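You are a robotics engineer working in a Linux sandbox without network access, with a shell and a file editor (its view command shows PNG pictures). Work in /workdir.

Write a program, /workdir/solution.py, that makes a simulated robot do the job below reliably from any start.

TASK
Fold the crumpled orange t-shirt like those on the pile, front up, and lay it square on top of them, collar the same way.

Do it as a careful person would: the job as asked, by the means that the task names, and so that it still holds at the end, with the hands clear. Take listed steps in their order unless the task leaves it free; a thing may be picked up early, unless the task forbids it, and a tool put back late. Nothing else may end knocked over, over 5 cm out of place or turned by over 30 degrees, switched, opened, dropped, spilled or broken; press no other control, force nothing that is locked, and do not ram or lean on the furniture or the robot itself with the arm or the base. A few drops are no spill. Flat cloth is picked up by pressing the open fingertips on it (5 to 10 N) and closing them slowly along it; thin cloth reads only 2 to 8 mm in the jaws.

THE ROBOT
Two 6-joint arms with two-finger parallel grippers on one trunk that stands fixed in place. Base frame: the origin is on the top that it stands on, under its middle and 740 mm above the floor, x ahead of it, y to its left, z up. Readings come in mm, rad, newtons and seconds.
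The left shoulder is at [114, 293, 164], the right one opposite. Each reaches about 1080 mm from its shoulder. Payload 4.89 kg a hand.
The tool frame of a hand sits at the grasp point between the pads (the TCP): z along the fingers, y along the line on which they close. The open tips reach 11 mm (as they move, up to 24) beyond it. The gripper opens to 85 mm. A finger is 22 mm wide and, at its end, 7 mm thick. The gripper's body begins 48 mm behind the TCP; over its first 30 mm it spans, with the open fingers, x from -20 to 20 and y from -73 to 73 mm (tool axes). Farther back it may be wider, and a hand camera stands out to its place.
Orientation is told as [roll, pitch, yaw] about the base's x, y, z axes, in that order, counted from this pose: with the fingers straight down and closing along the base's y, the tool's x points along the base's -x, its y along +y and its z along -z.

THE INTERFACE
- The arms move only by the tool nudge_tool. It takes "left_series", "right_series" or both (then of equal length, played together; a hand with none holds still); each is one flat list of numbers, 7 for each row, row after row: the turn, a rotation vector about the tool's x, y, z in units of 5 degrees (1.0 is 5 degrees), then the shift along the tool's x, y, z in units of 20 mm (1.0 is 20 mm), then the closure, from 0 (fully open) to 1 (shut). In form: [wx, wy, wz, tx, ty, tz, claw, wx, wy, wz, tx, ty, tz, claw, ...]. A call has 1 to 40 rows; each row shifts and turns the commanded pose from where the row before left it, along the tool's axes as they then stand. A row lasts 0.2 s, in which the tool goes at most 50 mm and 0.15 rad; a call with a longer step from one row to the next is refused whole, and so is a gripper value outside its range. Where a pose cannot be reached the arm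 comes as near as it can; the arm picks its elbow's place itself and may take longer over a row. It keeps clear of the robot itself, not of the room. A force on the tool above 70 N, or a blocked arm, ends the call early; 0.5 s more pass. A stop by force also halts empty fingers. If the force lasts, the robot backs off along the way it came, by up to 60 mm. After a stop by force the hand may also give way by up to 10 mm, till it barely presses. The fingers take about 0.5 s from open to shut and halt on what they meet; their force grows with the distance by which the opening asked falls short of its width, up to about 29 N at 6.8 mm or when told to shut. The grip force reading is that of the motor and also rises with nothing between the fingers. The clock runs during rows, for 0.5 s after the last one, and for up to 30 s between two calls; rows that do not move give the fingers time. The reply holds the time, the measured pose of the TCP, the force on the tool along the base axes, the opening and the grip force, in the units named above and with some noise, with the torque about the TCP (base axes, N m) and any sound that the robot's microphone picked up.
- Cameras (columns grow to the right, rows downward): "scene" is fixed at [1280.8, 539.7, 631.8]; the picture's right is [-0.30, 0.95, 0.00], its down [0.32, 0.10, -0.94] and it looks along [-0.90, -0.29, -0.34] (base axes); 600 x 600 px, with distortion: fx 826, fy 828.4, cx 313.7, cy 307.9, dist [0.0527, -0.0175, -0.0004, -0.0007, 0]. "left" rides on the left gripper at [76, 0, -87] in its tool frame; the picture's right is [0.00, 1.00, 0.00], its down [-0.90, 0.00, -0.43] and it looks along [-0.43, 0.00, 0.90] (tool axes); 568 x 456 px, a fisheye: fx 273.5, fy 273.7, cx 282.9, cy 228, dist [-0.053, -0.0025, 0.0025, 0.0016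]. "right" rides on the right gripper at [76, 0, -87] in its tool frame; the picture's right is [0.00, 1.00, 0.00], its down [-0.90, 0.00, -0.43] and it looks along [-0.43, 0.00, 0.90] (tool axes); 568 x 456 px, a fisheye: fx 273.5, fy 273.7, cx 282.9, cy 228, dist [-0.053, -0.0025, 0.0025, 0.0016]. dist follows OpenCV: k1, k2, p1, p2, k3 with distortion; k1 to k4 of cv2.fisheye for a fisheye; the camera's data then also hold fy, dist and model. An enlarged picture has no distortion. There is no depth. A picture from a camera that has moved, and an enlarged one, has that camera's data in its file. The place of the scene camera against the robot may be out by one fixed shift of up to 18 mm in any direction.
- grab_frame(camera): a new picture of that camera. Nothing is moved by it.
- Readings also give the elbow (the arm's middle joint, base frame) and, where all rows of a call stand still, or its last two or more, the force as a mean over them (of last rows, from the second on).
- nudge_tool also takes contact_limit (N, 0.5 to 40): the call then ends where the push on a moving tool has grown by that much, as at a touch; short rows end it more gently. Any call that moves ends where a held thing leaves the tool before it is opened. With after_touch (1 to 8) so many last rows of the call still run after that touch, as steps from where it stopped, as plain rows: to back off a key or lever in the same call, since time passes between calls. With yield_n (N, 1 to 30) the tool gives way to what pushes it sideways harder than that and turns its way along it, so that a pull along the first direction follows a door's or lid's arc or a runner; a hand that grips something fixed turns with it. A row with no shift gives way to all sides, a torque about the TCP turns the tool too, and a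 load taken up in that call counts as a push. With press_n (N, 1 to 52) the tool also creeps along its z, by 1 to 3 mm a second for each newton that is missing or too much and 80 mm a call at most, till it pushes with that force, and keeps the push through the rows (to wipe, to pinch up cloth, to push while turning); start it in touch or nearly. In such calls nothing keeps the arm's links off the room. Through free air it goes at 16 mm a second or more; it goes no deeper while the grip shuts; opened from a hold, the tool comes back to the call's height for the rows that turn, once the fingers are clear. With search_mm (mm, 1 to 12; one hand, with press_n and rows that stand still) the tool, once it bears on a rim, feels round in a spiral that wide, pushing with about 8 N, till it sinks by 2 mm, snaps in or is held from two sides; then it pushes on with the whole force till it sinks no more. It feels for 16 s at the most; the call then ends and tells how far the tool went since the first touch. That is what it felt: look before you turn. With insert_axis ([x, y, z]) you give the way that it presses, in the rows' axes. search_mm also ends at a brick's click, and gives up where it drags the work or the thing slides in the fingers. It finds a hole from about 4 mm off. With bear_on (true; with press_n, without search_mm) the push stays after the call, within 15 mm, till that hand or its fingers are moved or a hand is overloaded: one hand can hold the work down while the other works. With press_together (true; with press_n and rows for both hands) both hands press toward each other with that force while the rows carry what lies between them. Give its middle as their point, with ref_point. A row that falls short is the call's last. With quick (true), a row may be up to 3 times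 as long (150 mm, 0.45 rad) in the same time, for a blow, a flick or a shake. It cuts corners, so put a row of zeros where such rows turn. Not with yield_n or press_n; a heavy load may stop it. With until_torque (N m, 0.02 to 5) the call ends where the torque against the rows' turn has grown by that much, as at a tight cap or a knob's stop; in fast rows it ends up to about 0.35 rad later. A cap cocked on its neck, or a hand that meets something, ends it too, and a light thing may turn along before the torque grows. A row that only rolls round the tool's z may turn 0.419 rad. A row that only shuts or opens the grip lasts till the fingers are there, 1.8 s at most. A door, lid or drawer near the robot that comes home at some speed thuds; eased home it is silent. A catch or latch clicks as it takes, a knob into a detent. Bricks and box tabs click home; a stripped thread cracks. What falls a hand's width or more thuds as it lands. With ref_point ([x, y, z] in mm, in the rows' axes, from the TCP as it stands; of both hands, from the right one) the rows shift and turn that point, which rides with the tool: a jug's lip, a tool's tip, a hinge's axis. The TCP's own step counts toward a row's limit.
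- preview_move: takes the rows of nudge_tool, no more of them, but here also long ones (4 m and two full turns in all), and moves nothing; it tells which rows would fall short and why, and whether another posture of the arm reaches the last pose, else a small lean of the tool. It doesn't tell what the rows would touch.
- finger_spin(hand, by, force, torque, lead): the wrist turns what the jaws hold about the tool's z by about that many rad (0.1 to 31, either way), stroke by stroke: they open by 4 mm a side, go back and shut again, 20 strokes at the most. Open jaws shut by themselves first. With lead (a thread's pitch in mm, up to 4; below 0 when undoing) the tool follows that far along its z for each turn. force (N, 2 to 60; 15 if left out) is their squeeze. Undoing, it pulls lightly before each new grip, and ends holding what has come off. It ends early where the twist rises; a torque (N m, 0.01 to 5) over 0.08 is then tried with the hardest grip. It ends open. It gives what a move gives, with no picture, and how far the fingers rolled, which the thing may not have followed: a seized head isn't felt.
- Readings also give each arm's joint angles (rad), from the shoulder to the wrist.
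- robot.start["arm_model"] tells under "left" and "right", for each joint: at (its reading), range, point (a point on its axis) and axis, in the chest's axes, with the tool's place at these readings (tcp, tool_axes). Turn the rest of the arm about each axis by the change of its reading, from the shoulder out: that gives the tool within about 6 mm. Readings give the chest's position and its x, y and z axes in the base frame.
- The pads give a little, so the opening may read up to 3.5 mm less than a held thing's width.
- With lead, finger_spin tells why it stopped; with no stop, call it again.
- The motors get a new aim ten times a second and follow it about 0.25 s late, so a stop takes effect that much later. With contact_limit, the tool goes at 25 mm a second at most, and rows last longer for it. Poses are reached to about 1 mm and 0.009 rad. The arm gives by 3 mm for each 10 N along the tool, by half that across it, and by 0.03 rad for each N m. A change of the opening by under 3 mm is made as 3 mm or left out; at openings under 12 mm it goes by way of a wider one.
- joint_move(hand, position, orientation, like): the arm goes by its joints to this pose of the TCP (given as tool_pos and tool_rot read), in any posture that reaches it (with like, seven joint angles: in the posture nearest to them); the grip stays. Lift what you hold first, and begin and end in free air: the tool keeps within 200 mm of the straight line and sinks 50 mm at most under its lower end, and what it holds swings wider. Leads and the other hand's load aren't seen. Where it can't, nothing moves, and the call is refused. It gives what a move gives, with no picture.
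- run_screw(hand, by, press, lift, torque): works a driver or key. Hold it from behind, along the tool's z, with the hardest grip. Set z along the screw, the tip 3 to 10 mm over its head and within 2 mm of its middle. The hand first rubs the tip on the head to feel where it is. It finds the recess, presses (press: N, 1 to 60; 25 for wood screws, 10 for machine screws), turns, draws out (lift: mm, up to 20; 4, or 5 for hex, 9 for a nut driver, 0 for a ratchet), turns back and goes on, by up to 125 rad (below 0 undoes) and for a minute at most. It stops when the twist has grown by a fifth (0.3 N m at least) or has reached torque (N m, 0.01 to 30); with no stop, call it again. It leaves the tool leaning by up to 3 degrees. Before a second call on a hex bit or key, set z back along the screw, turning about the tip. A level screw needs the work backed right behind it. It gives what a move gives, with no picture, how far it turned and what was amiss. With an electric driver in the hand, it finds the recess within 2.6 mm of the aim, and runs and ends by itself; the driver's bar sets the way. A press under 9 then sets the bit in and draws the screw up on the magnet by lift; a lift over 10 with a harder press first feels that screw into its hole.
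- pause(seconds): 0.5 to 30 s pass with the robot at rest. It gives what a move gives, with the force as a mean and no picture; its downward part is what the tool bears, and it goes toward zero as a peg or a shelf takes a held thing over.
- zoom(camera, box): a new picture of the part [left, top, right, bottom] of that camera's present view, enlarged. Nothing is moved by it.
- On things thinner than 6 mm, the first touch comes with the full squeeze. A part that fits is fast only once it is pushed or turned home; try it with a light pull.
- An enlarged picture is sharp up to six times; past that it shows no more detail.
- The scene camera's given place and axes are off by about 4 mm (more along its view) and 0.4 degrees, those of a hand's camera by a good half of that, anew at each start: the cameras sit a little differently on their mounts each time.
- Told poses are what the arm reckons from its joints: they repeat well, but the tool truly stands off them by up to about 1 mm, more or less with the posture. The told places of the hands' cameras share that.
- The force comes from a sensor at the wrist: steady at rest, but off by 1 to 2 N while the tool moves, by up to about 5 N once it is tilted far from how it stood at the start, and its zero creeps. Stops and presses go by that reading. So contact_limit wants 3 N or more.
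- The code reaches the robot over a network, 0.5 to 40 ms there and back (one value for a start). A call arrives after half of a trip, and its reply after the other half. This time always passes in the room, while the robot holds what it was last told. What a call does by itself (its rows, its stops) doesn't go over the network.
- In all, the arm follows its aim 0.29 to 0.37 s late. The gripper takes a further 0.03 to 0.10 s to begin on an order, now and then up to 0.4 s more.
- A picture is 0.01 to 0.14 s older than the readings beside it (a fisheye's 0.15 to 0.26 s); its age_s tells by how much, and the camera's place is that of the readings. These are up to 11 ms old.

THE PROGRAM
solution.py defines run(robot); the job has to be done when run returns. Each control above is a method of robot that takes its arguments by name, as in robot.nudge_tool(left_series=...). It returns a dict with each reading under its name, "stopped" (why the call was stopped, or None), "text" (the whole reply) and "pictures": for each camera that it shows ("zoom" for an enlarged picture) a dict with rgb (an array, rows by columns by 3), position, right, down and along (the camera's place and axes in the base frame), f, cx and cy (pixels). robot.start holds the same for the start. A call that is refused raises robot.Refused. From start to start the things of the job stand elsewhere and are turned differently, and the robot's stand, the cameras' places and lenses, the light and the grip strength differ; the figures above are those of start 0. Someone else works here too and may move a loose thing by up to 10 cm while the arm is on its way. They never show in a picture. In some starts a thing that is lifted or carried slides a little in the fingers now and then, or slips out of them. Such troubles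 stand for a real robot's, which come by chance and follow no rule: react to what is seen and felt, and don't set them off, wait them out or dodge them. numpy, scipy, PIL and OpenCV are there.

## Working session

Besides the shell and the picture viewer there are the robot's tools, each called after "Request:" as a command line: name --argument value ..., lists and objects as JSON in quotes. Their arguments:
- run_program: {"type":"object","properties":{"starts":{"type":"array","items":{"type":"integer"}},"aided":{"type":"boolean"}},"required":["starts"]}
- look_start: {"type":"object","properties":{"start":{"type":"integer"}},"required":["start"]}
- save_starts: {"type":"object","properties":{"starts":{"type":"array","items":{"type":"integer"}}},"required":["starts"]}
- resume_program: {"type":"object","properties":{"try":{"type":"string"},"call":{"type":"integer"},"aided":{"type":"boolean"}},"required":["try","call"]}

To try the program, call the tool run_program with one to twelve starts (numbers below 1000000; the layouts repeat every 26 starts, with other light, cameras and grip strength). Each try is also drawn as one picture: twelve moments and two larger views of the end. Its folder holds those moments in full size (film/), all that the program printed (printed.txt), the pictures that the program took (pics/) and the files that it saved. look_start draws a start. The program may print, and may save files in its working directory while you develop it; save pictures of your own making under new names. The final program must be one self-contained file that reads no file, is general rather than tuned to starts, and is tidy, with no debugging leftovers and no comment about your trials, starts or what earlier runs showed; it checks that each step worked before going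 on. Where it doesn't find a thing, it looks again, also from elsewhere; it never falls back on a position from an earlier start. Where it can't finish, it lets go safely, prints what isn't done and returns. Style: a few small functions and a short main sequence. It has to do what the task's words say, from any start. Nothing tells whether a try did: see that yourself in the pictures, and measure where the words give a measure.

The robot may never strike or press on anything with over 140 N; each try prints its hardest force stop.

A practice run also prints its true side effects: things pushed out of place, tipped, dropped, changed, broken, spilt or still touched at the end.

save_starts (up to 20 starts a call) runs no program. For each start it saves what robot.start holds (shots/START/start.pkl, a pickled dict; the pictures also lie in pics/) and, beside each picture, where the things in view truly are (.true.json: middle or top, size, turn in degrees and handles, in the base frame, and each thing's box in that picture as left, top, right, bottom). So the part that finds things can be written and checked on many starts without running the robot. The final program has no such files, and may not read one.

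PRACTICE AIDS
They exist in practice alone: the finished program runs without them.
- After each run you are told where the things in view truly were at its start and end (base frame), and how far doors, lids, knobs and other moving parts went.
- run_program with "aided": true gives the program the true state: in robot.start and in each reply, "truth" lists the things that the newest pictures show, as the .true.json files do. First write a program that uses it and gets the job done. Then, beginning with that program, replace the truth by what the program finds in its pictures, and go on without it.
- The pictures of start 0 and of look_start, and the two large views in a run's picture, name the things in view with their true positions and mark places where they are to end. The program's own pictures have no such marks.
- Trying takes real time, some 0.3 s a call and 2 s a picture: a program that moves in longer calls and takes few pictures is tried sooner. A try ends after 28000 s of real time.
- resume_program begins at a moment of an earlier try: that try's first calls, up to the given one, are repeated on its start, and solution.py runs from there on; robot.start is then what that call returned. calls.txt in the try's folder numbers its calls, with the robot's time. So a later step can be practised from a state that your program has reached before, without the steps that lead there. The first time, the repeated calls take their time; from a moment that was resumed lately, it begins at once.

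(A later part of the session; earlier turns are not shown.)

```bash
cd /workdir && ls . dev src && wc -l src/*.py dev/*.py && cat dev/exp.py dev/hooks.py dev/build.sh
```

```text
.:
dev
old
pics
runs
shots
solution.py
src
start0
view

dev:
__pycache__
brief.sh
build.sh
core.py
exp.py
fake.py
fin.py
fl.py
fres.py
hooks.py
lib.py
lib0.py
main.py
mont.py
sheet.py
show.sh
sub.py
sur.py
tops.py
towplot.py
zs.py

src:
a_core.py
b_see.py
c_move.py
d_hands.py
e_unfold.py
f_fold.py
g_stack.py
   188 src/a_core.py
   173 src/b_see.py
   175 src/c_move.py
   136 src/d_hands.py
   156 src/e_unfold.py
   104 src/f_fold.py
   208 src/g_stack.py
   172 dev/core.py
    51 dev/exp.py
    77 dev/fake.py
    14 dev/fin.py
    21 dev/fl.py
    13 dev/fres.py
    71 dev/hooks.py
   120 dev/lib.py
   201 dev/lib0.py
  1070 dev/main.py
    12 dev/mont.py
    15 dev/sheet.py
     4 dev/sub.py
    92 dev/sur.py
    18 dev/tops.py
    16 dev/towplot.py
    14 dev/zs.py
  3121 total
STAGES = 'survey pick_up spread_diagonal lay_yoke take_shoulder lay_open take_side fold_sides take_cross_fold fold_half take_packet lay_on_pile inspect draw_pile_near push_pile pull_straight withdraw'.split()
TRACED = 'lowest_corner stretch side_line fold_line folded_shape bench_edge find_neck'.split()
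FILM = ()
def _zoom(arms, cam, v, pts):
    P = v.project(np.array(pts, float)); lo, hi = P.min(0), P.max(0); c, r = (lo + hi) / 2, (hi - lo).max() / 2
    size = np.array(v.rgb.shape[1::-1]) - 1; r = min(r, size.min() / 2); c = np.clip(c, r, size - r)
    try: arms.robot.zoom(camera=cam, box=[int(x) for x in [*(c - r), *(c + r)]])
    except Exception as e: _log('zoom', e)
class _Scene:
    def __init__(s, d): s.d = d; s.rgb = d['rgb']
    def project(s, P):
        d = s.d; l = (P - np.array(d['position'])) @ np.array([d['right'], d['down'], d['along']]).T
        return l[:, :2] / l[:, 2:] * d['f'] + [d['cx'], d['cy']]
def film(arms, pile):
    m = (arms.position('left') + arms.position('right')) / 2; m[2] = max(60, m[2] - 110)
    _zoom(arms, 'scene', _Scene(arms.robot.start['pictures']['scene']), m + 230 * np.vstack([np.eye(3), -np.eye(3)]))
def checked_shape(patch, length, width):
    shape = folded_shape(patch); _log('  fill', patch.area / shape.length / shape.width)
    require(abs(shape.length - length) < 0.15 * length and abs(shape.width - width) < 60, 'a fold did not come out square')
    return shape
def inspect(arms, pile, scene=True):
    hand = pile_hand(pile)
    arms.travel({hand: overhead(hand, x=max(pile.centre[0] + 190, 380), y=abs(pile.centre[1]), z=400, lean=25)}, rest(0.4))
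    _zoom(arms, hand, arms.look(hand), lifted(pile.centre + 1.15 * (corners_of(pile) - pile.centre), 50))
    box = lifted(pile.centre + 1.1 * (corners_of(pile) - pile.centre), 50)
    if scene:
        _zoom(arms, OTHER[hand], arms.look(OTHER[hand]), box); _zoom(arms, 'scene', _Scene(arms.robot.start['pictures']['scene']), box)
def watch(arms, pile):
    other = OTHER[pile_hand(pile)]; s = -SIDE[other]
    for p, rise, spin in [((520, 330, 250), 35, 0), ((450, 200, 300), 35, 0), ((400, 150, 300), 35, 0), ((400, 0, 300), 35, 0)]:
        p = vec(*p) * [1, s, 1]; d = unit(pile.centre - 40 * pile.collar - p[:2])
        axes = tilted(tool_axes(-EZ, at(d, 0)), d, 75)
        if arms.can(flight({other: Goal(p, axes, OPEN)})): arms.move(flight({other: Goal(p, axes, OPEN)})); break
    else: _log('no watch pose')
def stack(arms, pile, edge):
    look_down(arms); pile = folded_shape(find_pile(arms, [pile_hand(pile)], pile.centre)); K['late'] = 0
    moved = draw_pile_near(arms, pile, edge)
    shape, tails = take_packet(arms, moved)
    lay_on_pile(arms, shape, moved)
    withdraw(arms, pile)
    if pile.collar[0] < 0: moved = push_pile(arms, moved, pile.centre[0])
    pull_straight(arms, moved, tails)
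    withdraw(arms, pile)
    if pile.collar[0] > 0: moved = push_pile(arms, moved, pile.centre[0])
    watch(arms, pile); inspect(arms, moved); find_pile(arms, [pile_hand(pile)], moved.centre)
    look_down(arms, [pile_hand(pile)], x=max(moved.centre[0] + 70, 250), y=abs(moved.centre[1]), z=400, lean=10)
def experiment(robot, k):
    order = [17, 8, 1, 1008, 12, 7, 1013, 9, 19, 1006, 11, 26]
    n = order.index(k) if k in order else k
    K.update(over=(35, 35, 15)[n % 3], slack=(100, 40)[n // 2 % 2], **[dict(bite=12, open=50), dict(bite=4, open=50, flop=16)][n % 2]); _log('variant', K)
    _run(robot)


# ================================================================ development hooks
import os, re, time, pickle, traceback, functools
np.set_printoptions(suppress=True, precision=1, linewidth=200)
def _log(*a):
    with open('log.txt', 'a') as f: print(*a, file=f)
class _Spy:
    def __init__(s, robot):
        s.r = robot; s.start = robot.start; s.Refused = robot.Refused; s.n = 0; s.calls = 0; s.t0 = time.time(); s.stage = ''
        if 'left_tool_pos' not in s.start: s.start = s.pause(seconds=0.5)
        s.st = s.start
    def truth(s, d):
        return next((t for t in d.get('truth', []) if t['name'] == 'orange t-shirt'), None)
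    def note(s, tag, st, hands=HANDS):
        s.st = st; s.calls += 1
        extra = [l[:120] for l in st['text'].split('\n') if not l.startswith(('time', 'left_', 'right_', 'chest', 'left joints allow', 'right joints allow', 'stop', 'hardest'))]
        _log(f"  #{s.calls} {tag} t={st['time']} r={time.time()-s.t0:.0f}", *[f"{h[0].upper()}{np.round(st[h+'_tool_pos']).astype(int)} F{np.array(st[h+'_contact_force'])} w{st[h+'_width']}" for h in hands], (st['stopped'] or '')[:90], *extra)
        return st
    def nudge_tool(s, **a):
        hands = [h for h in HANDS if h + '_series' in a]
        st = s.note(f"mv{len(a[hands[0]+'_series'])//7}", s.r.nudge_tool(**a), hands)
        if s.stage in FILM and len(a[hands[0]+'_series']) > 56: s.grab_frame('scene')
        return st
    def pause(s, **a): return s.note('pause', s.r.pause(**a))
    def joint_move(s, **a): return s.note('jm', s.r.joint_move(**a))
    def keep(s, r, key, name):
        s.calls += 1
        d = dict(r['pictures'][key]); t = d['truth'] = s.truth(r); d['things'] = r.get('truth')
        d['tcp'] = {h: (np.array(s.st[h + '_tool_pos']), np.array(s.st[h + '_tool_rot'])) for h in HANDS}
        pickle.dump(d, open(f'p{s.n:02d}_{name}_{s.stage}.pkl', 'wb'))
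        _log(f'  #{s.calls} p{s.n:02d} {name}', *([np.array(t['own_corners'] + [t['neck']]).astype(int).tolist(), t['top_z']] if t and name != 'right' else [])); s.n += 1
        return r
    def grab_frame(s, camera): return s.keep(s.r.grab_frame(camera=camera), camera, camera)
    def zoom(s, **a): return s.keep(s.r.zoom(**a), 'zoom', 'zoom')
def _trace(name, stage):
    f = globals().get(name)
    if f is None: return
    @functools.wraps(f)
    def g(*a, **k):
        if stage: _log('==', name); _spy.stage = name
        r = f(*a, **k)
        if r is not None: _log(' ', name, '->', re.sub(r'\s+', ' ', re.sub(r'np\.float\d+|array', '', re.sub(r'(\.\d)\d+', r'\1', str(r))))[:200])
        return r
    globals()[name] = g
_is_clear = Arms.is_clear
def _why(self, paths):
    ok = _is_clear(self, paths)
    if not ok:
        Q = {h: self.joints(h) for h in HANDS}; self.why = []
        for h, path in paths.items():
            Q[h] = joints_for(h, [p.position for p in path], [p.axes for p in path])
            m = {k: np.nan_to_num(v, nan=-999) for k, v in margins(h, Q[h], self.bounds).items()}; k = min(m, key=lambda k: m[k].min()); i = m[k].argmin()
            self.why.append((h, k, round(m[k][i]), f'{i}/{len(path)}', path[i].position, Q[h][i]))
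        self.why.append(('between', clearance_between(*Q.values()).min())); _spy.why = self.why
    return ok
Arms.is_clear = _why
_require = require
def require(condition, trouble):
    if not condition: _log('  !!', trouble, *(getattr(_spy, 'why', []) if 'no room' in trouble else []))
    _require(condition, trouble)
FILM = ()
_run = run
def run(robot):
    global _spy
    _spy = _Spy(robot)
    for n in STAGES: _trace(n, True)
    for n in TRACED: _trace(n, False)
    try: experiment(_spy, int(re.findall(r'start(\d+)', os.getcwd())[0]))
    except Exception: _log(traceback.format_exc()[-700:])
    _log('END', _spy.st['time'])
#!/bin/bash
cd /workdir; cat src/[a-z]_*.py > dev/main.py; cat dev/main.py dev/hooks.py dev/exp.py > solution.py
```

```bash
cd /workdir && cat src/a_core.py src/b_see.py
```

```text
from collections import namedtuple
from contextlib import suppress
from dataclasses import dataclass
from functools import wraps
from itertools import permutations, product

import cv2
import numpy as np
from scipy import ndimage as ndi
from scipy.optimize import least_squares
from scipy.spatial.transform import Rotation as Rot

HANDS = ("left", "right")
SIDE = {"left": 1, "right": -1}
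OTHER = {"left": "right", "right": "left"}
EX, EY, EZ = np.eye(3)
FINGERS_DOWN = np.diag([-1.0, 1, -1])

# The right arm; the left one is its mirror image.
SHOULDER = np.array([60.0, -420, 164])
UPPER_ARM, FOREARM, WRIST_OFFSET, WRIST, TOOL = 425, 392, 134, 100, 242
JOINT_RANGE = np.array([[-2.96, 2.96], [-1.65, 1.95], [0.15, 2.86], [-1.15, 4.76], [0.25, 2.89], [-3.05, 3.05]])
OPEN, SHUT = 85, 0
CAMERA_MOUNT = np.array([76.0, 0, -87])


class Setback(Exception):
    """A step did not work out."""


class Miss(Setback):
    """The fingers shut without catching the cloth."""


def require(condition, trouble):
    if not condition:
        raise Setback(trouble)


# ---------------------------------------------------------------- geometry

def vec(*values):
    return np.array(values, float)


def norm(v):
    return np.linalg.norm(v, axis=-1)


def unit(v):
    v = np.asarray(v, float)
    return v / (norm(v)[..., None] + 1e-12)


def at(point, z):
    return vec(point[0], point[1], z)


def turn(axis, degrees):
    return Rot.from_rotvec(unit(axis) * np.radians(degrees)).as_matrix()


def heading(degrees):
    return vec(np.cos(np.radians(degrees)), np.sin(np.radians(degrees)))


def bearing_of(direction):
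    return np.degrees(np.arctan2(direction[1], direction[0]))


def left_of(direction):
    return vec(-direction[1], direction[0])


def rotated(offsets, degrees):
    return offsets @ turn(EZ, degrees)[:2, :2].T


def wrapped(degrees):
    return (degrees + 180) % 360 - 180


def tilted(axes, toward, degrees):
    """The tool's axes with the fingers swung toward a level direction."""
    return turn(np.cross(-EZ, at(toward, 0)), degrees) @ axes


def tool_axes(fingers, camera_side):
    z = unit(fingers)
    x = unit(camera_side - z * np.dot(camera_side, z))
    return np.column_stack([x, np.cross(z, x), z])


# ---------------------------------------------------------------- arm model

def mirror(hand):
    return vec(1, -SIDE[hand], 1)


def joints_for(hand, p, R):
    """Joint angles for tool poses (elbow up); NaN where out of reach."""
    m = mirror(hand)
    p, R = np.reshape(p, (-1, 3)) * m, np.reshape(R, (-1, 3, 3)) * np.outer(m, m)
    z = R[:, :, 2]
    w = p - TOOL * z - SHOULDER
    with np.errstate(invalid="ignore"):
        q1 = np.arctan2(w[:, 1], w[:, 0]) - np.arcsin(WRIST_OFFSET / norm(w[:, :2]))
        out = np.column_stack([np.cos(q1), np.sin(q1), 0 * q1])
        across = np.cross(EZ, out)
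        a = unit(np.cross(z, across))
        x, y = ((w - WRIST * a) * out).sum(1), w[:, 2] - WRIST * a[:, 2]
        q3 = np.arccos((x * x + y * y - UPPER_ARM ** 2 - FOREARM ** 2) / (2 * UPPER_ARM * FOREARM))
    q2 = np.arctan2(x, y) - np.arctan2(FOREARM * np.sin(q3), UPPER_ARM + FOREARM * np.cos(q3))
    q4 = (q2 + q3 + np.arctan2(a[:, 2], (a * out).sum(1)) + 1.335) % (2 * np.pi) - 1.335
    q5 = np.arccos(np.clip((z * across).sum(1), -1, 1))
    q6 = np.arctan2((a * R[:, :, 1]).sum(1), -(a * R[:, :, 0]).sum(1))
    return np.column_stack([q1, q2, q3, q4, q5, q6])


def skeleton(hand, q):
    """The arm's corner points from the shoulder to the TCP, and the tool's axes."""
    q1, q2, q3, q4, q5, q6 = np.reshape(q, (-1, 6)).T[:, :, None]
    out = np.cos(q1) * EX + np.sin(q1) * EY
    across = np.cross(EZ, out)

    def ray(angle):
        return np.sin(angle) * out + np.cos(angle) * EZ

    a = ray(q2 + q3 - q4 + np.pi / 2)
    z = np.cos(q5) * across + np.sin(q5) * np.cross(across, a)
    x = np.sin(q6) * np.cross(z, -a) - np.cos(q6) * a
    links = [SHOULDER + 0 * a, 138 * across, UPPER_ARM * ray(q2), -131 * across, FOREARM * ray(q2 + q3),
             127 * across, WRIST * a, TOOL * z]
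    m = mirror(hand)
    return np.cumsum(np.stack(links, 1), 1) * m, np.stack([x, np.cross(z, x), z], -1) * np.outer(m, m)


def rod(a, b, radius, count):
    centres = np.linspace(a, b, count, axis=-2)
    return np.concatenate([centres, np.full(centres.shape[:-1] + (1,), radius)], -1)


MAST = np.vstack([rod(vec(0, 0, 110), vec(-190, 0, 860), 18, 22), rod(vec(-80, 0, 100), vec(65, 0, 100), 30, 5),
                  [[-195, 0, 900, 60], [0, 0, 30, 50]]])


def arm_balls(hand, q):
    """Balls (x, y, z, radius) that cover the upper arm, the forearm, the wrist and the gripper."""
    P, R = skeleton(hand, q)

    def link(i, radius, count):
        return rod(P[:, i], P[:, i + 1], radius, count)

    def on_tool(a, b, radius, count):
        return rod(P[:, 7] + R @ vec(*a), P[:, 7] + R @ vec(*b), radius, count)

    gripper = [on_tool((0, 0, -200), (0, 0, -100), 42, 4), on_tool((0, -48, -62), (0, 48, -62), 24, 4),
               on_tool((86, 0, -105), (86, 0, -105), 32, 1), on_tool((0, 0, -25), (0, 0, 5), 18, 2)]
    return (np.hstack([link(0, 66, 4), link(1, 48, 9), link(2, 66, 3)]), link(3, 42, 9),
            np.hstack([link(4, 48, 4), link(5, 48, 3)]), np.hstack(gripper))


def gap(a, b):
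    a, b = a[..., :, None, :], b[..., None, :, :]
    return (norm(a[..., :3] - b[..., :3]) - a[..., 3] - b[..., 3]).min((-1, -2))


def margins(hand, q, bounds):
    q = np.reshape(q, (-1, 6))
    upper, fore, wrist, gripper = parts = arm_balls(hand, q)
    whole, end = np.hstack(parts), np.hstack([wrist, gripper])
    foot = rod(at(SHOULDER, 10) * mirror(hand), SHOULDER * mirror(hand), 104, 4)
    return dict(joint=300 * np.minimum(q - JOINT_RANGE[:, 0], JOINT_RANGE[:, 1] - q).min(1),
                back=(whole[..., 0] - whole[..., 3]).min(1) - bounds[0],
                front=bounds[1] - (whole[..., 0] + whole[..., 3]).max(1),
                table=(gripper[:, :-2, 2] - gripper[:, :-2, 3]).min(1), wrist=wrist[..., 2].min(1) - 75,
                mast=gap(whole, MAST), foot=gap(end, foot), upper=gap(end, upper) - 28, fore=gap(gripper, fore))


def clearance(hand, q, bounds):
    """How far (mm) each posture keeps from the joints' ends, the bench, the workspace's bounds and the robot."""
    return np.nan_to_num(np.min(list(margins(hand, q, bounds).values()), 0), nan=-999)


def clearance_between(q_left, q_right):
    return gap(np.hstack(arm_balls("left", q_left)), np.hstack(arm_balls("right", q_right))) - 12


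# ---------------------------------------------------------------- pictures

CELL = 2.0
GRID = np.stack(np.meshgrid(np.arange(-200, 760, CELL), np.arange(-1100, 1100, CELL), indexing="ij"), -1)
FINGERS_ROW = 38


def disc(radius):
    return cv2.getStructuringElement(cv2.MORPH_ELLIPSE, (2 * int(radius) + 1,) * 2)


def morph(mask, operation, radius):
    return cv2.morphologyEx(mask.astype(np.uint8), operation, disc(radius)) > 0


def blobs(mask, least):
    """The connected parts of a mask, the largest first."""
    labels, _ = ndi.label(mask)
    sizes = np.bincount(labels[mask], minlength=1)
    return [labels == i for i in np.argsort(-sizes) if sizes[i] >= least]


def lifted(points, z):
    return np.concatenate([points, np.full(points.shape[:-1] + (1,), float(z))], -1)


def orange_in(rgb):
    red, green, blue = np.log(cv2.GaussianBlur(rgb.astype(np.float32), (0, 0), 0.8) + 4).transpose(2, 0, 1)
    redness, yellowness = red - green, green - blue
    grey = (red > np.log(60)) & (abs(redness) < 0.2)
    cast = np.median(redness[grey]) if grey.any() else 0
    return (redness - cast > 0.35) & (yellowness > 0.12) & (red > np.log(28))


class View:
    """A hand camera's picture together with the camera's place."""

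    def __init__(self, data):
        self.rgb = data["rgb"]
        self.position = np.array(data["position"], float)
        self.axes = np.array([data["right"], data["down"], data["along"]], float)
        self.focal, self.centre = vec(data["f"], data["fy"]), vec(data["cx"], data["cy"])
        self.distortion = [*data["dist"][::-1], 1]
        self.orange = orange_in(self.rgb)

    def project(self, points):
        local = (points - self.position) @ self.axes.T
        angle = np.minimum(np.arctan2(norm(local[..., :2]), local[..., 2]), 1.6)
        radius = angle * np.polyval(self.distortion, angle ** 2)
        return unit(local[..., :2]) * radius[..., None] * self.focal + self.centre

    def sample(self, image, points):
        pixels = self.project(points).astype(np.float32)
        return cv2.remap(image.astype(np.float32), pixels[..., 0], pixels[..., 1], cv2.INTER_LINEAR)

    def unhidden(self):
        """The pixels inside the lens's circle and ahead of the fingers."""
        offset = np.dstack(np.indices(self.orange.shape)[::-1]) - self.centre
        return (norm(offset) < self.focal[0]) & (offset[..., 1] < FINGERS_ROW)


class Patch:
    """Cloth as seen from above, on the grid of the bench."""

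    def __init__(self, mask, orange, seen):
        self.orange = mask & orange
        self.whole = seen[mask].all()
        self.points = GRID[mask]
        self.centre = self.points.mean(0)
        self.area = len(self.points) * CELL ** 2
        self.stripes = GRID[morph(mask & ~orange, cv2.MORPH_OPEN, 4)]
        contours, _ = cv2.findContours(mask.astype(np.uint8), cv2.RETR_EXTERNAL, cv2.CHAIN_APPROX_NONE)
        columns, rows = max(contours, key=len)[:, 0].T
        self.outline = GRID[rows, columns]


def end_of(points, through, direction, band=8):
    """Where the points end along a line."""
    offsets = points - through
    near = abs(offsets @ left_of(direction)) < band
    require(near.any(), "the cloth is not where it should lie")
    return through + direction * (offsets[near] @ direction).max()


def square_to(stripes, roughly):
    """The direction that crosses the stripes at right angles."""
    ways = [rotated(roughly, angle) for angle in np.arange(-20, 20, 0.5)]
    return min(ways, key=lambda way: np.ptp(np.percentile(stripes @ way, [1, 99])))


def patches(views, z, half_width=np.inf):
    """The pieces of cloth that all views agree on at a height, the largest first."""
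    points = lifted(GRID, z)
    seen = np.array([view.sample(view.unhidden(), points) > 0.5 for view in views])
    orange = [morph(view.sample(view.orange, points) > 0.5, cv2.MORPH_OPEN, 1) for view in views]
    cloth = [ndi.binary_fill_holes(morph(mask, cv2.MORPH_CLOSE, 12)) for mask in orange]

    def agreed(masks):
        return np.any(masks, 0) & (masks | ~seen).all(0) & (abs(GRID[..., 1]) < half_width)

    return [Patch(mask, agreed(orange), seen.any(0)) for mask in blobs(agreed(cloth), 8000 / CELL ** 2)]


def bench_edge(views):
    """The x at which the bench's top ends: the long straight line that all views put in one place."""
    points = lifted(GRID[GRID[:, 0, 0] > 250, ::2], 0)
    scores = []
    for view in views:
        shade = view.sample(np.log(view.rgb.mean(2) + 4), points)
        usable = view.sample(morph(view.unhidden() & ~view.orange, cv2.MORPH_ERODE, 4), points) > 0.5
        step = abs(ndi.gaussian_filter(shade, (1.5, 5), order=(1, 0))) * usable
        near = abs(points[0, :, 1] - view.position[1]) < 450
        scores.append(np.percentile(step[:, near], 60, axis=1))
    score = ndi.gaussian_filter1d(np.min(ndi.maximum_filter1d(scores, 5), 0), 2)
    return points[score.argmax(), 0, 0] if score.max() > 0.004 else None


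Rectangle = namedtuple("Rectangle", "centre collar length width")


def folded_shape(patch):
    """A folded shirt's rectangle; the collar lies at the end away from the stripes."""
    centre, size, angle = cv2.minAreaRect(patch.outline.astype(np.float32))
    along = heading(angle if size[0] > size[1] else angle + 90)
    require(len(patch.stripes) > 500, "no stripes show on the folded shirt")
    collar = along * np.sign((centre - patch.stripes.mean(0)) @ along)
    return Rectangle(vec(*centre), collar, max(size), min(size))


def corners_of(shape):
    return shape.centre + np.array([[1, 1], [1, -1], [-1, -1], [-1, 1]]) @ [
        shape.collar * shape.length / 2, left_of(shape.collar) * shape.width / 2]


def neckline(across):
    """Points of the shirt's top edge, upward and leftward from the middle of its neck."""
    return np.column_stack([np.interp(abs(across), [0, 30, 55, 77, 90, 211], [0, 2, 9, 19, 4, -39]), across])


def find_neck(patch, bearings, across):
    """The middle of the neck on the side toward the robot, the bearing in which it points, and the outline's misfit."""
    rim = patch.orange & ~ndi.binary_erosion(patch.orange)
    distance = CELL * cv2.distanceTransform((~rim).astype(np.uint8), cv2.DIST_L2, 3)
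    places = GRID[rim & (np.cumsum(patch.orange, 0) < 4)]
    fits = []
    for bearing in bearings:
        points = places[:, None] + rotated(neckline(across), bearing)
        misfits = ndi.map_coordinates(distance, ((points - GRID[0, 0]) / CELL).T, order=1, mode="nearest")
        misfits = np.sqrt((misfits ** 2).mean(0))
        fits.append((places[misfits.argmin()], bearing, misfits.min()))
    return min(fits, key=lambda fit: fit[2])


def lowest_corner(views, holder):
    """A point just above the lowest tip of the cloth that hangs from a hand, carved out of its outlines."""
    across = np.arange(-220, 220, 4.0)
    level = np.stack(np.meshgrid(across, across), -1) + holder[:2]
    shapes = [morph(np.any(blobs(view.orange, 600)[:1] or [view.orange], 0), cv2.MORPH_CLOSE, 5) for view in views]
    shapes = [morph(shape, cv2.MORPH_DILATE, 1) for shape in shapes]

    def sections(z):
        points = lifted(level, z)
        inside = np.all([view.sample(shape, points) > 0.5 for view, shape in zip(views, shapes)], 0)
        return [points[mask] for mask in blobs(inside, 3)]

    for z in np.arange(max(holder[2] - 820, 120), holder[2] - 200, 4):
        for tip in sections(z):
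            near = [point for part in sections(z + 20) for point in part[norm(part - tip.mean(0)) < 45]]
            if near:
                return np.mean(near, 0)
    raise Setback("the hanging shirt is not in sight")
```

```bash
cd /workdir && cat src/c_move.py src/d_hands.py
```

```text
# ---------------------------------------------------------------- motion

Goal = namedtuple("Goal", "position axes opening", defaults=(None, None, None))
Leg = namedtuple("Leg", "goals step by_joints eased rows", defaults=(48, False, False, 1))


def flight(goals, step=90, eased=False):
    """A fast leg through free air, along the joints."""
    return Leg(goals, step, by_joints=True, eased=eased)


def rest(seconds):
    return Leg({}, rows=round(seconds / 0.2))


def poses_between(hand, a, b, fractions, by_joints):
    t = fractions[:, None]
    if by_joints:
        qa, qb = joints_for(hand, a.position, a.axes), joints_for(hand, b.position, b.axes)
        require(not np.isnan([qa, qb]).any(), "a place is out of reach")
        points, axes = skeleton(hand, qa + (qb - qa) * t)
        return points[:, -1], axes
    whole_turn = Rot.from_matrix(a.axes.T @ b.axes).as_rotvec()
    return a.position + (b.position - a.position) * t, a.axes @ Rot.from_rotvec(whole_turn * t).as_matrix()


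def timing(leg, starts, ends):
    """How much of a leg is done after each of its rows."""
    rows = leg.rows
    for hand in starts:
        points, axes = poses_between(hand, starts[hand], ends[hand], np.linspace(0, 1, 11), leg.by_joints)
        turns = Rot.from_matrix(axes[:-1].transpose(0, 2, 1) @ axes[1:]).magnitude()
        rows = max(rows, 10 * norm(np.diff(points, axis=0)).max() / leg.step, 10 * turns.max() / 0.33)
    count = np.arange(1, np.ceil(rows - 1e-6) + 1 + 2 * leg.eased)
    speed = np.minimum(np.minimum(count, count[::-1]), 3 if leg.eased else 1)
    return np.cumsum(speed) / speed.sum()


def series_for(start, path):
    rows = []
    for a, b in zip([start] + path, path):
        rotation = Rot.from_matrix(a.axes.T @ b.axes).as_rotvec(degrees=True)
        rows.append([*rotation / 5, *a.axes.T @ (b.position - a.position) / 20, np.clip(1 - b.opening / OPEN, 0, 1)])
    return np.array(rows)


class Arms:
    """The two arms; every path is checked against the arm model before it is run."""

    def __init__(self, robot):
        self.robot, self.state = robot, robot.start
        self.opening = dict.fromkeys(HANDS, OPEN)
        self.bounds = [-255, 660]

    def position(self, hand):
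        return vec(*self.state[hand + "_tool_pos"])

    def axes(self, hand):
        return Rot.from_euler("xyz", self.state[hand + "_tool_rot"]).as_matrix() @ FINGERS_DOWN

    def pose(self, hand):
        return Goal(self.position(hand), self.axes(hand), self.opening[hand])

    def joints(self, hand):
        return joints_for(hand, self.position(hand), self.axes(hand))

    def force(self, hand):
        return vec(*self.state[hand + "_contact_force"])

    def holds(self, hand):
        return self.opening[hand] == SHUT and 0.9 < self.state[hand + "_width"] < 32

    def span(self):
        return norm(self.position("left") - self.position("right"))

    def look(self, hand):
        return View(self.robot.grab_frame(camera=hand)["pictures"][hand])

    def room(self, hand, points, axes, alone=False):
        points = np.reshape(points, (-1, 3))
        joints = {hand: joints_for(hand, points, [axes] * len(points)), OTHER[hand]: self.joints(OTHER[hand])}
        apart = np.inf if alone else np.nan_to_num(clearance_between(joints["left"], joints["right"])).min()
        return min(clearance(hand, joints[hand], self.bounds).min(), apart)

    def roomiest(self, hand, points, options, enough=25, alone=False):
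        """The first of the tool's orientations that leaves enough room at all points, or else the best."""
        rooms = []
        for axes in options:
            rooms.append(self.room(hand, points, axes, alone))
            if rooms[-1] >= enough:
                break
        return options[np.argmax(rooms)]

    def choose(self, points, options, enough=20, reach=0):
        """The tools' orientations, the earliest among their options, that leave room with the TCPs short of the points by a reach."""
        fits = {hand: [(None, self.joints(hand), enough)] for hand in HANDS}
        for hand in points:
            places, axes = np.reshape(points[hand], (-1, 3)), np.array(options[hand])[:, None]
            joints = joints_for(hand, places - reach * axes[..., 2], axes.repeat(len(places), 1))
            rooms = np.minimum(clearance(hand, joints, self.bounds).reshape(len(axes), -1).min(1), enough)
            fits[hand] = [fit for fit in zip(options[hand], joints.reshape(len(axes), -1, 6), rooms) if fit[2] >= min(3, rooms.max())][:60]
        best, most = None, -np.inf
        for i, j in sorted(np.ndindex(len(fits["left"]), len(fits["right"])), key=sum):
            (left, q_left, room_left), (right, q_right, room_right) = fits["left"][i], fits["right"][j]
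            if min(room_left, room_right) > most:
                room = min(room_left, room_right, np.nan_to_num(clearance_between(q_left, q_right), nan=-999).min())
                best, most = (dict(left=left, right=right), room) if room > most else (best, most)
        return {hand: best[hand] for hand in points}

    def fitted(self, goals):
        """The goals with the tools leaned just enough to leave room."""
        leans = sorted(product(range(-40, 41, 10), repeat=2), key=norm)
        options = {hand: [tilted(goal.axes, lean, norm(lean)) for lean in leans] for hand, goal in goals.items()}
        axes = self.choose({hand: goal.position for hand, goal in goals.items()}, options, 15)
        return {hand: goal._replace(axes=axes[hand]) for hand, goal in goals.items()}

    def paths(self, legs):
        hands = [hand for hand in HANDS if any(hand in leg.goals for leg in legs)]
        starts, paths = {hand: self.pose(hand) for hand in hands}, {hand: [] for hand in hands}
        for leg in legs:
            ends = {hand: Goal(*[old if new is None else new for old, new in zip(start, leg.goals.get(hand, start))])
                    for hand, start in starts.items()}
            fractions = timing(leg, starts, ends)
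            for hand, (a, b) in zip(hands, zip(starts.values(), ends.values())):
                openings = np.round(a.opening + (b.opening - a.opening) * fractions, 2)
                paths[hand] += map(Goal, *poses_between(hand, a, b, fractions, leg.by_joints), openings)
            starts = ends
        return paths

    def is_clear(self, paths):
        joints = {hand: self.joints(hand) for hand in HANDS}
        apart = clearance_between(*joints.values())[0]
        for hand, path in paths.items():
            now = clearance(hand, joints[hand], self.bounds)[0]
            joints[hand] = joints_for(hand, [pose.position for pose in path], [pose.axes for pose in path])
            if clearance(hand, joints[hand], self.bounds).min() < min(0, now - 3):
                return False
        return clearance_between(*joints.values()).min() > min(0, apart - 3)

    def can(self, *legs):
        try:
            return self.is_clear(self.paths(legs))
        except Setback:
            return False

    def move(self, *legs, **options):
        paths = self.paths(legs)
        require(self.is_clear(paths), "an arm has no room for a move")
        for first in range(0, max(map(len, paths.values())), 40):
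            self.play({hand: path[first:first + 40] for hand, path in paths.items()}, options)

    def travel(self, goals, *then, eased=False):
        """Goes to the goals by the first route that is clear, and on through further legs."""
        rise = Leg({hand: Goal(self.position(hand) + 150 * EZ) for hand in goals})
        routes = [[flight(goals, eased=eased)], [Leg(goals, 70)]]
        routes += [[flight({hand: goals[hand]}) for hand in order] for order in permutations(goals)]
        short = {hand: goal._replace(position=goal.position - 120 * goal.axes[:, 2]) for hand, goal in goals.items()}
        routes += [[flight({hand: short[hand]}) for hand in order] + [Leg(goals)] for order in permutations(goals)]
        routes += [[rise] + route for route in routes]
        self.move(*next((route for route in routes if self.can(*route)), routes[0]), *then)

    def play(self, paths, options):
        series = {hand + "_series": series_for(self.pose(hand), path) for hand, path in paths.items()}
        if any(norm(rows[:, :3]).max() > 1.7 or norm(rows[:, 3:6]).max() > 2.47 for rows in series.values()):
            options = dict(options, quick=True)
        try:
            self.state = self.robot.nudge_tool(**{name: rows.ravel().tolist() for name, rows in series.items()}, **options)
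        except self.robot.Refused as refusal:
            raise Setback(f"a move was refused: {refusal}") from None
        self.opening.update({hand: path[-1].opening for hand, path in paths.items()})
        if "contact_limit" not in options:
            require(not self.state["stopped"], f"a move was stopped: {self.state['stopped']}")
            require(all(norm(self.position(hand) - path[-1].position) < 25 for hand, path in paths.items()), "an arm fell short")


# ---------------------------------------------------------------- handling cloth

def outward(hand, point):
    """The level direction in which the arm stretches to reach a point."""
    offset = at(point, 0) * mirror(hand) - at(SHOULDER, 0)
    angle = np.arctan2(offset[1], offset[0]) - np.arcsin(min(1, WRIST_OFFSET / norm(offset)))
    return vec(np.cos(angle), np.sin(angle), 0) * mirror(hand)


def reaching(hand, point, rise, swing, spin=0):
    """The tool's axes with the fingers raised from straight down toward where the arm stretches, and swung outward."""
    out = outward(hand, point)
    return turn(EZ, swing * SIDE[hand]) @ tilted(turn(EZ, spin * SIDE[hand]) @ tool_axes(-EZ, -out), out, rise)


def tip_reach(opening):
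    return 24 - 57.15 * (1 - np.sqrt(1 - ((opening / 2 - 5) / 57.15) ** 2))


def tips_at(point, axes, opening, height):
    """The goal that has the fingertips at a height over a point of the bench."""
    return Goal(at(point, height + 11 * abs(axes[2, 0])) - axes[:, 2] * tip_reach(opening), axes, opening)


def pinch_options(camera_side):
    """The tool's axes that set both fingertips down alike, the most upright first."""
    upright = tool_axes(-EZ, at(camera_side, 0))
    return [tilted(upright, camera_side, angle) for angle in (0, 10, -10, 20, -20, 30, -30, 40, -40)]


def column(point, low=25, high=130):
    return [at(point, low), at(point, high)]


def pinch(arms, points, options, opening=45, floor=0):
    """Presses the open fingertips on the cloth at each hand's point and shuts them slowly."""
    axes = arms.choose({hand: column(point, floor + 10, 130) for hand, point in points.items()}, options, reach=tip_reach(opening))

    def level(width, heights, sway=0):
        return {hand: tips_at(points[hand] + sway * axes[hand][:2, 0], axes[hand], width, floor + height)
                for hand, height in zip(points, np.broadcast_to(heights, len(points)))}

    arms.travel(level(opening, 125 - floor), Leg(level(opening, 25), 55), Leg(level(opening, 5), 12))
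    heights = 5 + np.clip([(arms.force(hand)[2] - 7) * 0.4 - 1 for hand in points], -4.5, 8)
    with suppress(Setback):
        arms.move(*[Leg(level(width, heights, 0.8 * (-1) ** row)) for row, width in enumerate(np.linspace(opening, SHUT, 6))])
        if any(arms.state[hand + "_width"] > 9 for hand in points):
            arms.move(Leg(level(SHUT, heights)))
    if not all(map(arms.holds, points)):
        release(arms, points)
        raise Miss("the fingers did not catch the cloth")


def insistent(grasp):
    """Has a grasp that missed begun again, looking included, up to three times in all."""
    @wraps(grasp)
    def repeated(*arguments):
        for _ in range(2):
            try:
                return grasp(*arguments)
            except Miss:
                pass
        return grasp(*arguments)
    return repeated


def release(arms, hands, opening=40, retreat=45, rise=10):
    """Opens the fingers and draws them back."""
    def back(distance, height):
        return {hand: Goal(arms.position(hand) - distance * arms.axes(hand)[:, 2] + height * EZ, arms.axes(hand), opening)
                for hand in hands}

    arms.move(Leg(back(3, 0), rows=3), Leg(back(6, 0)), Leg(arms.fitted(back(retreat, rise)), 25),
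              Leg(arms.fitted(back(60, rise + 30))))


def stretch(arms, most):
    """Draws the hands apart until the cloth between them is taut."""
    direction = unit(arms.position("left") - arms.position("right"))
    goals = {hand: Goal(arms.position(hand) + SIDE[hand] * direction * most / 2) for hand in HANDS}
    arms.move(Leg(goals, step=4), contact_limit=3.5)
    require(all(map(arms.holds, HANDS)), "the shirt slipped out of a hand")
    return arms.span()


def held_out(arms, x, z, span, lean=0, toe=0, slant=0, y=0):
    """Goals that hold a line of the shirt along y. The fingers lean toward the robot and toe in toward each other."""
    half = vec(0, np.sqrt(span ** 2 - slant ** 2), slant) / 2
    changes = sorted(product(range(-32, 33, 8), repeat=2), key=norm)
    goals = {}
    for hand, side in SIDE.items():
        point = vec(x, y, z + abs(slant) / 2) + side * half
        options = [tilted(tilted(tool_axes(-EZ, side * EY), -side * EY, toe + a), -EX, lean + b) for a, b in changes]
        goals[hand] = Goal(point, arms.roomiest(hand, point, options, 15, alone=True))
    return goals


def overhead(hand, x=380, y=190, z=430, lean=15):
    return Goal(vec(x, SIDE[hand] * y, z), tilted(FINGERS_DOWN, -EX, lean), OPEN)


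def stand_aside(arms, hand):
    arms.travel({hand: overhead(hand, x=450, y=500, z=420, lean=0)})


def look_down(arms, hands=HANDS, **where):
    arms.travel({hand: overhead(hand, **where) for hand in hands}, rest(0.4))
    return [arms.look(hand) for hand in hands]


def find_shirt(arms, height=8, hands=HANDS, **where):
    for place in (where, dict(x=430, y=240, z=470, lean=5)):
        for patch in patches(look_down(arms, hands, **place), height, 560):
            if abs(patch.centre[1]) < 460:
                return patch
    raise Setback("the shirt is not in sight")


def find_pile(arms, hands, near, height):
    x, y = max(near[0] + 140, 340), abs(near[1])
    for place in (dict(x=x, y=y, z=440, lean=15), dict(x=x + 70, y=y - 60, z=520, lean=12)):
        piles = [patch for view in look_down(arms, hands, **place) for patch in patches([view], height)
                 if abs(patch.centre[1]) > 480 and patch.whole]
        if piles:
            return max(piles, key=lambda patch: len(patch.stripes))
    raise Setback("the pile is not in sight")


def look_at_pile(arms, pile, height):
    return find_pile(arms, [pile_hand(pile)], pile.centre, height)


def locate_pile(arms, pile):
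    return folded_shape(look_at_pile(arms, pile, PILE_HEIGHT - 6))
```

```bash
cd /workdir && cat src/e_unfold.py
```

```text
# ---------------------------------------------------------------- unfolding

HANG_HEIGHT, TIP_HEIGHT = 1020, 300
DIAGONAL = 705


@dataclass
class Bench:
    """The x up to which the shirt is laid out, the pile as it lies now, and where the pile belongs."""
    edge: float
    pile: Rectangle
    home: np.ndarray


def survey(arms):
    arms.move(Leg({hand: overhead(hand) for hand in HANDS}, 80))
    edge = bench_edge(look_down(arms) + look_down(arms, x=440, y=300, z=380, lean=20))
    arms.bounds = [arms.bounds[0], 900] if edge else [-550, arms.bounds[1]]
    pile = folded_shape(find_pile(arms, HANDS, vec(280, 700), PILE_HEIGHT - 6))
    return Bench(edge or 430, pile, pile.centre)


def loose_tip(arms, shirt, edge):
    """A hand and a spot for the tip of cloth that sticks out farthest within reach."""
    reach = norm(shirt.outline - shirt.centre)
    peaks = np.flatnonzero(reach == ndi.maximum_filter1d(reach, 21, mode="wrap"))
    for tip, hand in product(shirt.outline[peaks[np.argsort(-reach[peaks])]], ("right", "left")):
        if not -150 < SIDE[hand] * tip[1] < 490:
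            continue
        out = unit(tip - shirt.points[norm(shirt.points - tip) < 90].mean(0))
        point = shirt.points[norm(shirt.points - tip) < 50].mean(0)
        options = pinch_options(out) + pinch_options(-out)
        if point[0] < edge - 15 and any(arms.room(hand, column(point), axes, alone=True) > 12 for axes in options):
            return hand, point, options
    raise Setback("no edge of the shirt is within reach")


@insistent
def pick_up(arms, bench):
    """Pinches a loose tip of the shirt, or its chest if it lies on the pile, and tells which hand has it."""
    try:
        hand, point, options = loose_tip(arms, find_shirt(arms), bench.edge)
        floor = 0
    except Setback:
        hand, point = pile_hand(bench.pile), look_at_pile(arms, bench.pile, PILE_HEIGHT).centre + 70 * bench.pile.collar
        options, floor = pinch_options(vec(-1, 0)), PILE_HEIGHT + 6
    stand_aside(arms, OTHER[hand])
    pinch(arms, {hand: point}, {hand: options}, 60, floor)
    return hand


def watch_pose(hand, axis, bearing):
    """The free hand's pose that has its camera level and aimed at a vertical line."""
    direction = at(heading(-SIDE[hand] * bearing), 0)
    axes = tool_axes(direction - 0.45 * EZ, -EZ)
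    return Goal(at(axis, TIP_HEIGHT) - 350 * direction - axes @ CAMERA_MOUNT, axes, OPEN)


def hang(arms, hand, edge):
    """Lifts the shirt until it hangs free and still."""
    point = vec(np.clip(edge - 70, 290, 320), SIDE[hand] * 165, HANG_HEIGHT)
    if arms.position(hand)[2] < 170:
        arms.move(Leg(arms.fitted({hand: Goal(at(arms.position(hand), 180), arms.axes(hand))})))
    goal = Goal(point, reaching(hand, point, 95, 20, 150 * np.sign(arms.joints(hand)[0, 5])))
    arms.travel({hand: goal}, flight({OTHER[hand]: watch_pose(OTHER[hand], point, 126)}), rest(1.6), eased=True)
    require(arms.holds(hand), "the shirt slipped out of the hand")


@insistent
def take_lowest_corner(arms, hand):
    top, views = arms.position(OTHER[hand]), []
    for bearing in (126, 98):
        arms.travel({hand: watch_pose(hand, top, bearing)}, rest(0.2))
        views.append(arms.look(hand))
    point = lowest_corner(views, top)
    options = [reaching(hand, point, rise, swing) for rise in (95, 85, 70, 55, 40) for swing in (0, 15, -15)]
    axes = max(options, key=lambda a: min(arms.room(hand, np.linspace(point, point - 110 * a[:, 2] - 45 * EZ, 4), a), 35))
    ready = {hand: Goal(point - 110 * axes[:, 2] - 45 * EZ, axes, OPEN)}
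    arms.travel(ready, rest(0.4))
    with suppress(Setback):
        point = lowest_corner(views + [arms.look(hand)], top)
        arms.move(Leg({hand: Goal(point - 30 * axes[:, 2] - 45 * EZ)}, 40), Leg({hand: Goal(point)}, 30))
        arms.move(Leg({hand: Goal(point + 3 * EZ, None, SHUT)}), Leg({hand: Goal(point + 9 * EZ)}, rows=2))
        if arms.state[hand + "_width"] > 9:
            arms.move(Leg({hand: Goal()}, rows=2))
    if not arms.holds(hand):
        arms.move(Leg(ready))
        raise Miss("the fingers did not catch the hanging corner")


def keep_one_hold(arms, keeper="right"):
    """Leaves the shirt to one hand, if any holds it, and tells which."""
    for hand in (keeper, OTHER[keeper]):
        if arms.holds(hand):
            release(arms, [OTHER[hand]])
            stand_aside(arms, OTHER[hand])
            return hand
    return None


def spread_diagonal(arms, holder, edge):
    """Takes the lowest corner, hand after hand, until two opposite ones are held; tells the hand that it last hung from."""
    for _ in range(4):
        hang(arms, holder, edge)
        take_lowest_corner(arms, OTHER[holder])
        span = arms.span()
        arms.travel(held_out(arms, 300, 620, span - 100, 10, 15), Leg(held_out(arms, 300, 620, span + 10, 10, 15)))
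        if stretch(arms, 110) > DIAGONAL:
            return holder
        holder = keep_one_hold(arms, OTHER[holder])
    raise Setback("the shirt does not come untangled")


def lay_yoke(arms, hand, edge):
    """Lays the shoulders down, and the hand lets go of its sleeve; the other keeps the hem's corner up."""
    span = arms.span() - 4
    slope = dict(span=span, toe=15, slant=-0.45 * span * SIDE[hand], y=50 * SIDE[hand])
    x = np.interp(edge, [315, 465], [290, 365])
    down = held_out(arms, x, 50, **slope)
    slack = arms.fitted({hand: down[hand]._replace(position=down[hand].position - 55 * SIDE[hand] * EY - 10 * EX)})
    arms.move(Leg(held_out(arms, 160, 300, lean=40, **slope)), rest(0.4), Leg(held_out(arms, (320 + x) / 3, 217, lean=34, **slope), 37),
              Leg(down, 37), Leg(slack, 35))
    release(arms, [hand])


@insistent
def take_shoulder(arms, hand):
    """Takes the shoulder on the side whose hem the other hand holds."""
    side, shirt = SIDE[hand], find_shirt(arms, 5, [hand], x=340, y=130, z=400)
    neck, bearing, misfit = find_neck(shirt, side * np.arange(138, 172, 2), side * np.arange(0, 180, 4))
    require(misfit < 6.5 and neck[0] < arms.position(OTHER[hand])[0] - 35 and 0 < side * neck[1] < 170,
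            "the shoulders do not lie open")
    point = neck + rotated(vec(-66, side * 214), bearing)
    pinch(arms, {hand: point}, {hand: pinch_options(heading(bearing + 15 * side))})
    arms.move(Leg(arms.fitted({hand: Goal(at(point, 440) + 110 * side * EY, arms.axes(hand))})))


def lift_side(arms, span):
    """Lifts the shirt by the line between the hands, and tells that line's length."""
    arms.move(Leg({hand: Goal(at(arms.position(hand), max(200, arms.position(hand)[2]))) for hand in HANDS}),
              flight(held_out(arms, 330, 610, span, 0, 10), 70))
    return stretch(arms, max(710 - span, 80)) - 3


def lay_open(arms, edge, span):
    """Lays the shirt toward the robot, so that its free side lies flat along the bench's edge."""
    low = np.interp(edge, [315, 365, 410, 465], [390, 355, 305, 245])
    if arms.bounds[1] > edge + 300:
        start = [Leg(held_out(arms, edge + 70, 560, span, -15)), Leg(held_out(arms, edge + 60, 410, span))]
    else:
        start = [Leg(held_out(arms, edge + 90, 600, span, -15)), Leg(held_out(arms, edge - 35, 460, span, 10), 35)]
    arms.move(*start, Leg(held_out(arms, 175, low, span, 58, -20), 35), Leg(held_out(arms, 175, 150, span - 20, 58, -20), 45),
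              Leg(held_out(arms, 200, 65, span - 25, 55, -15), 45))
    release(arms, HANDS)
```

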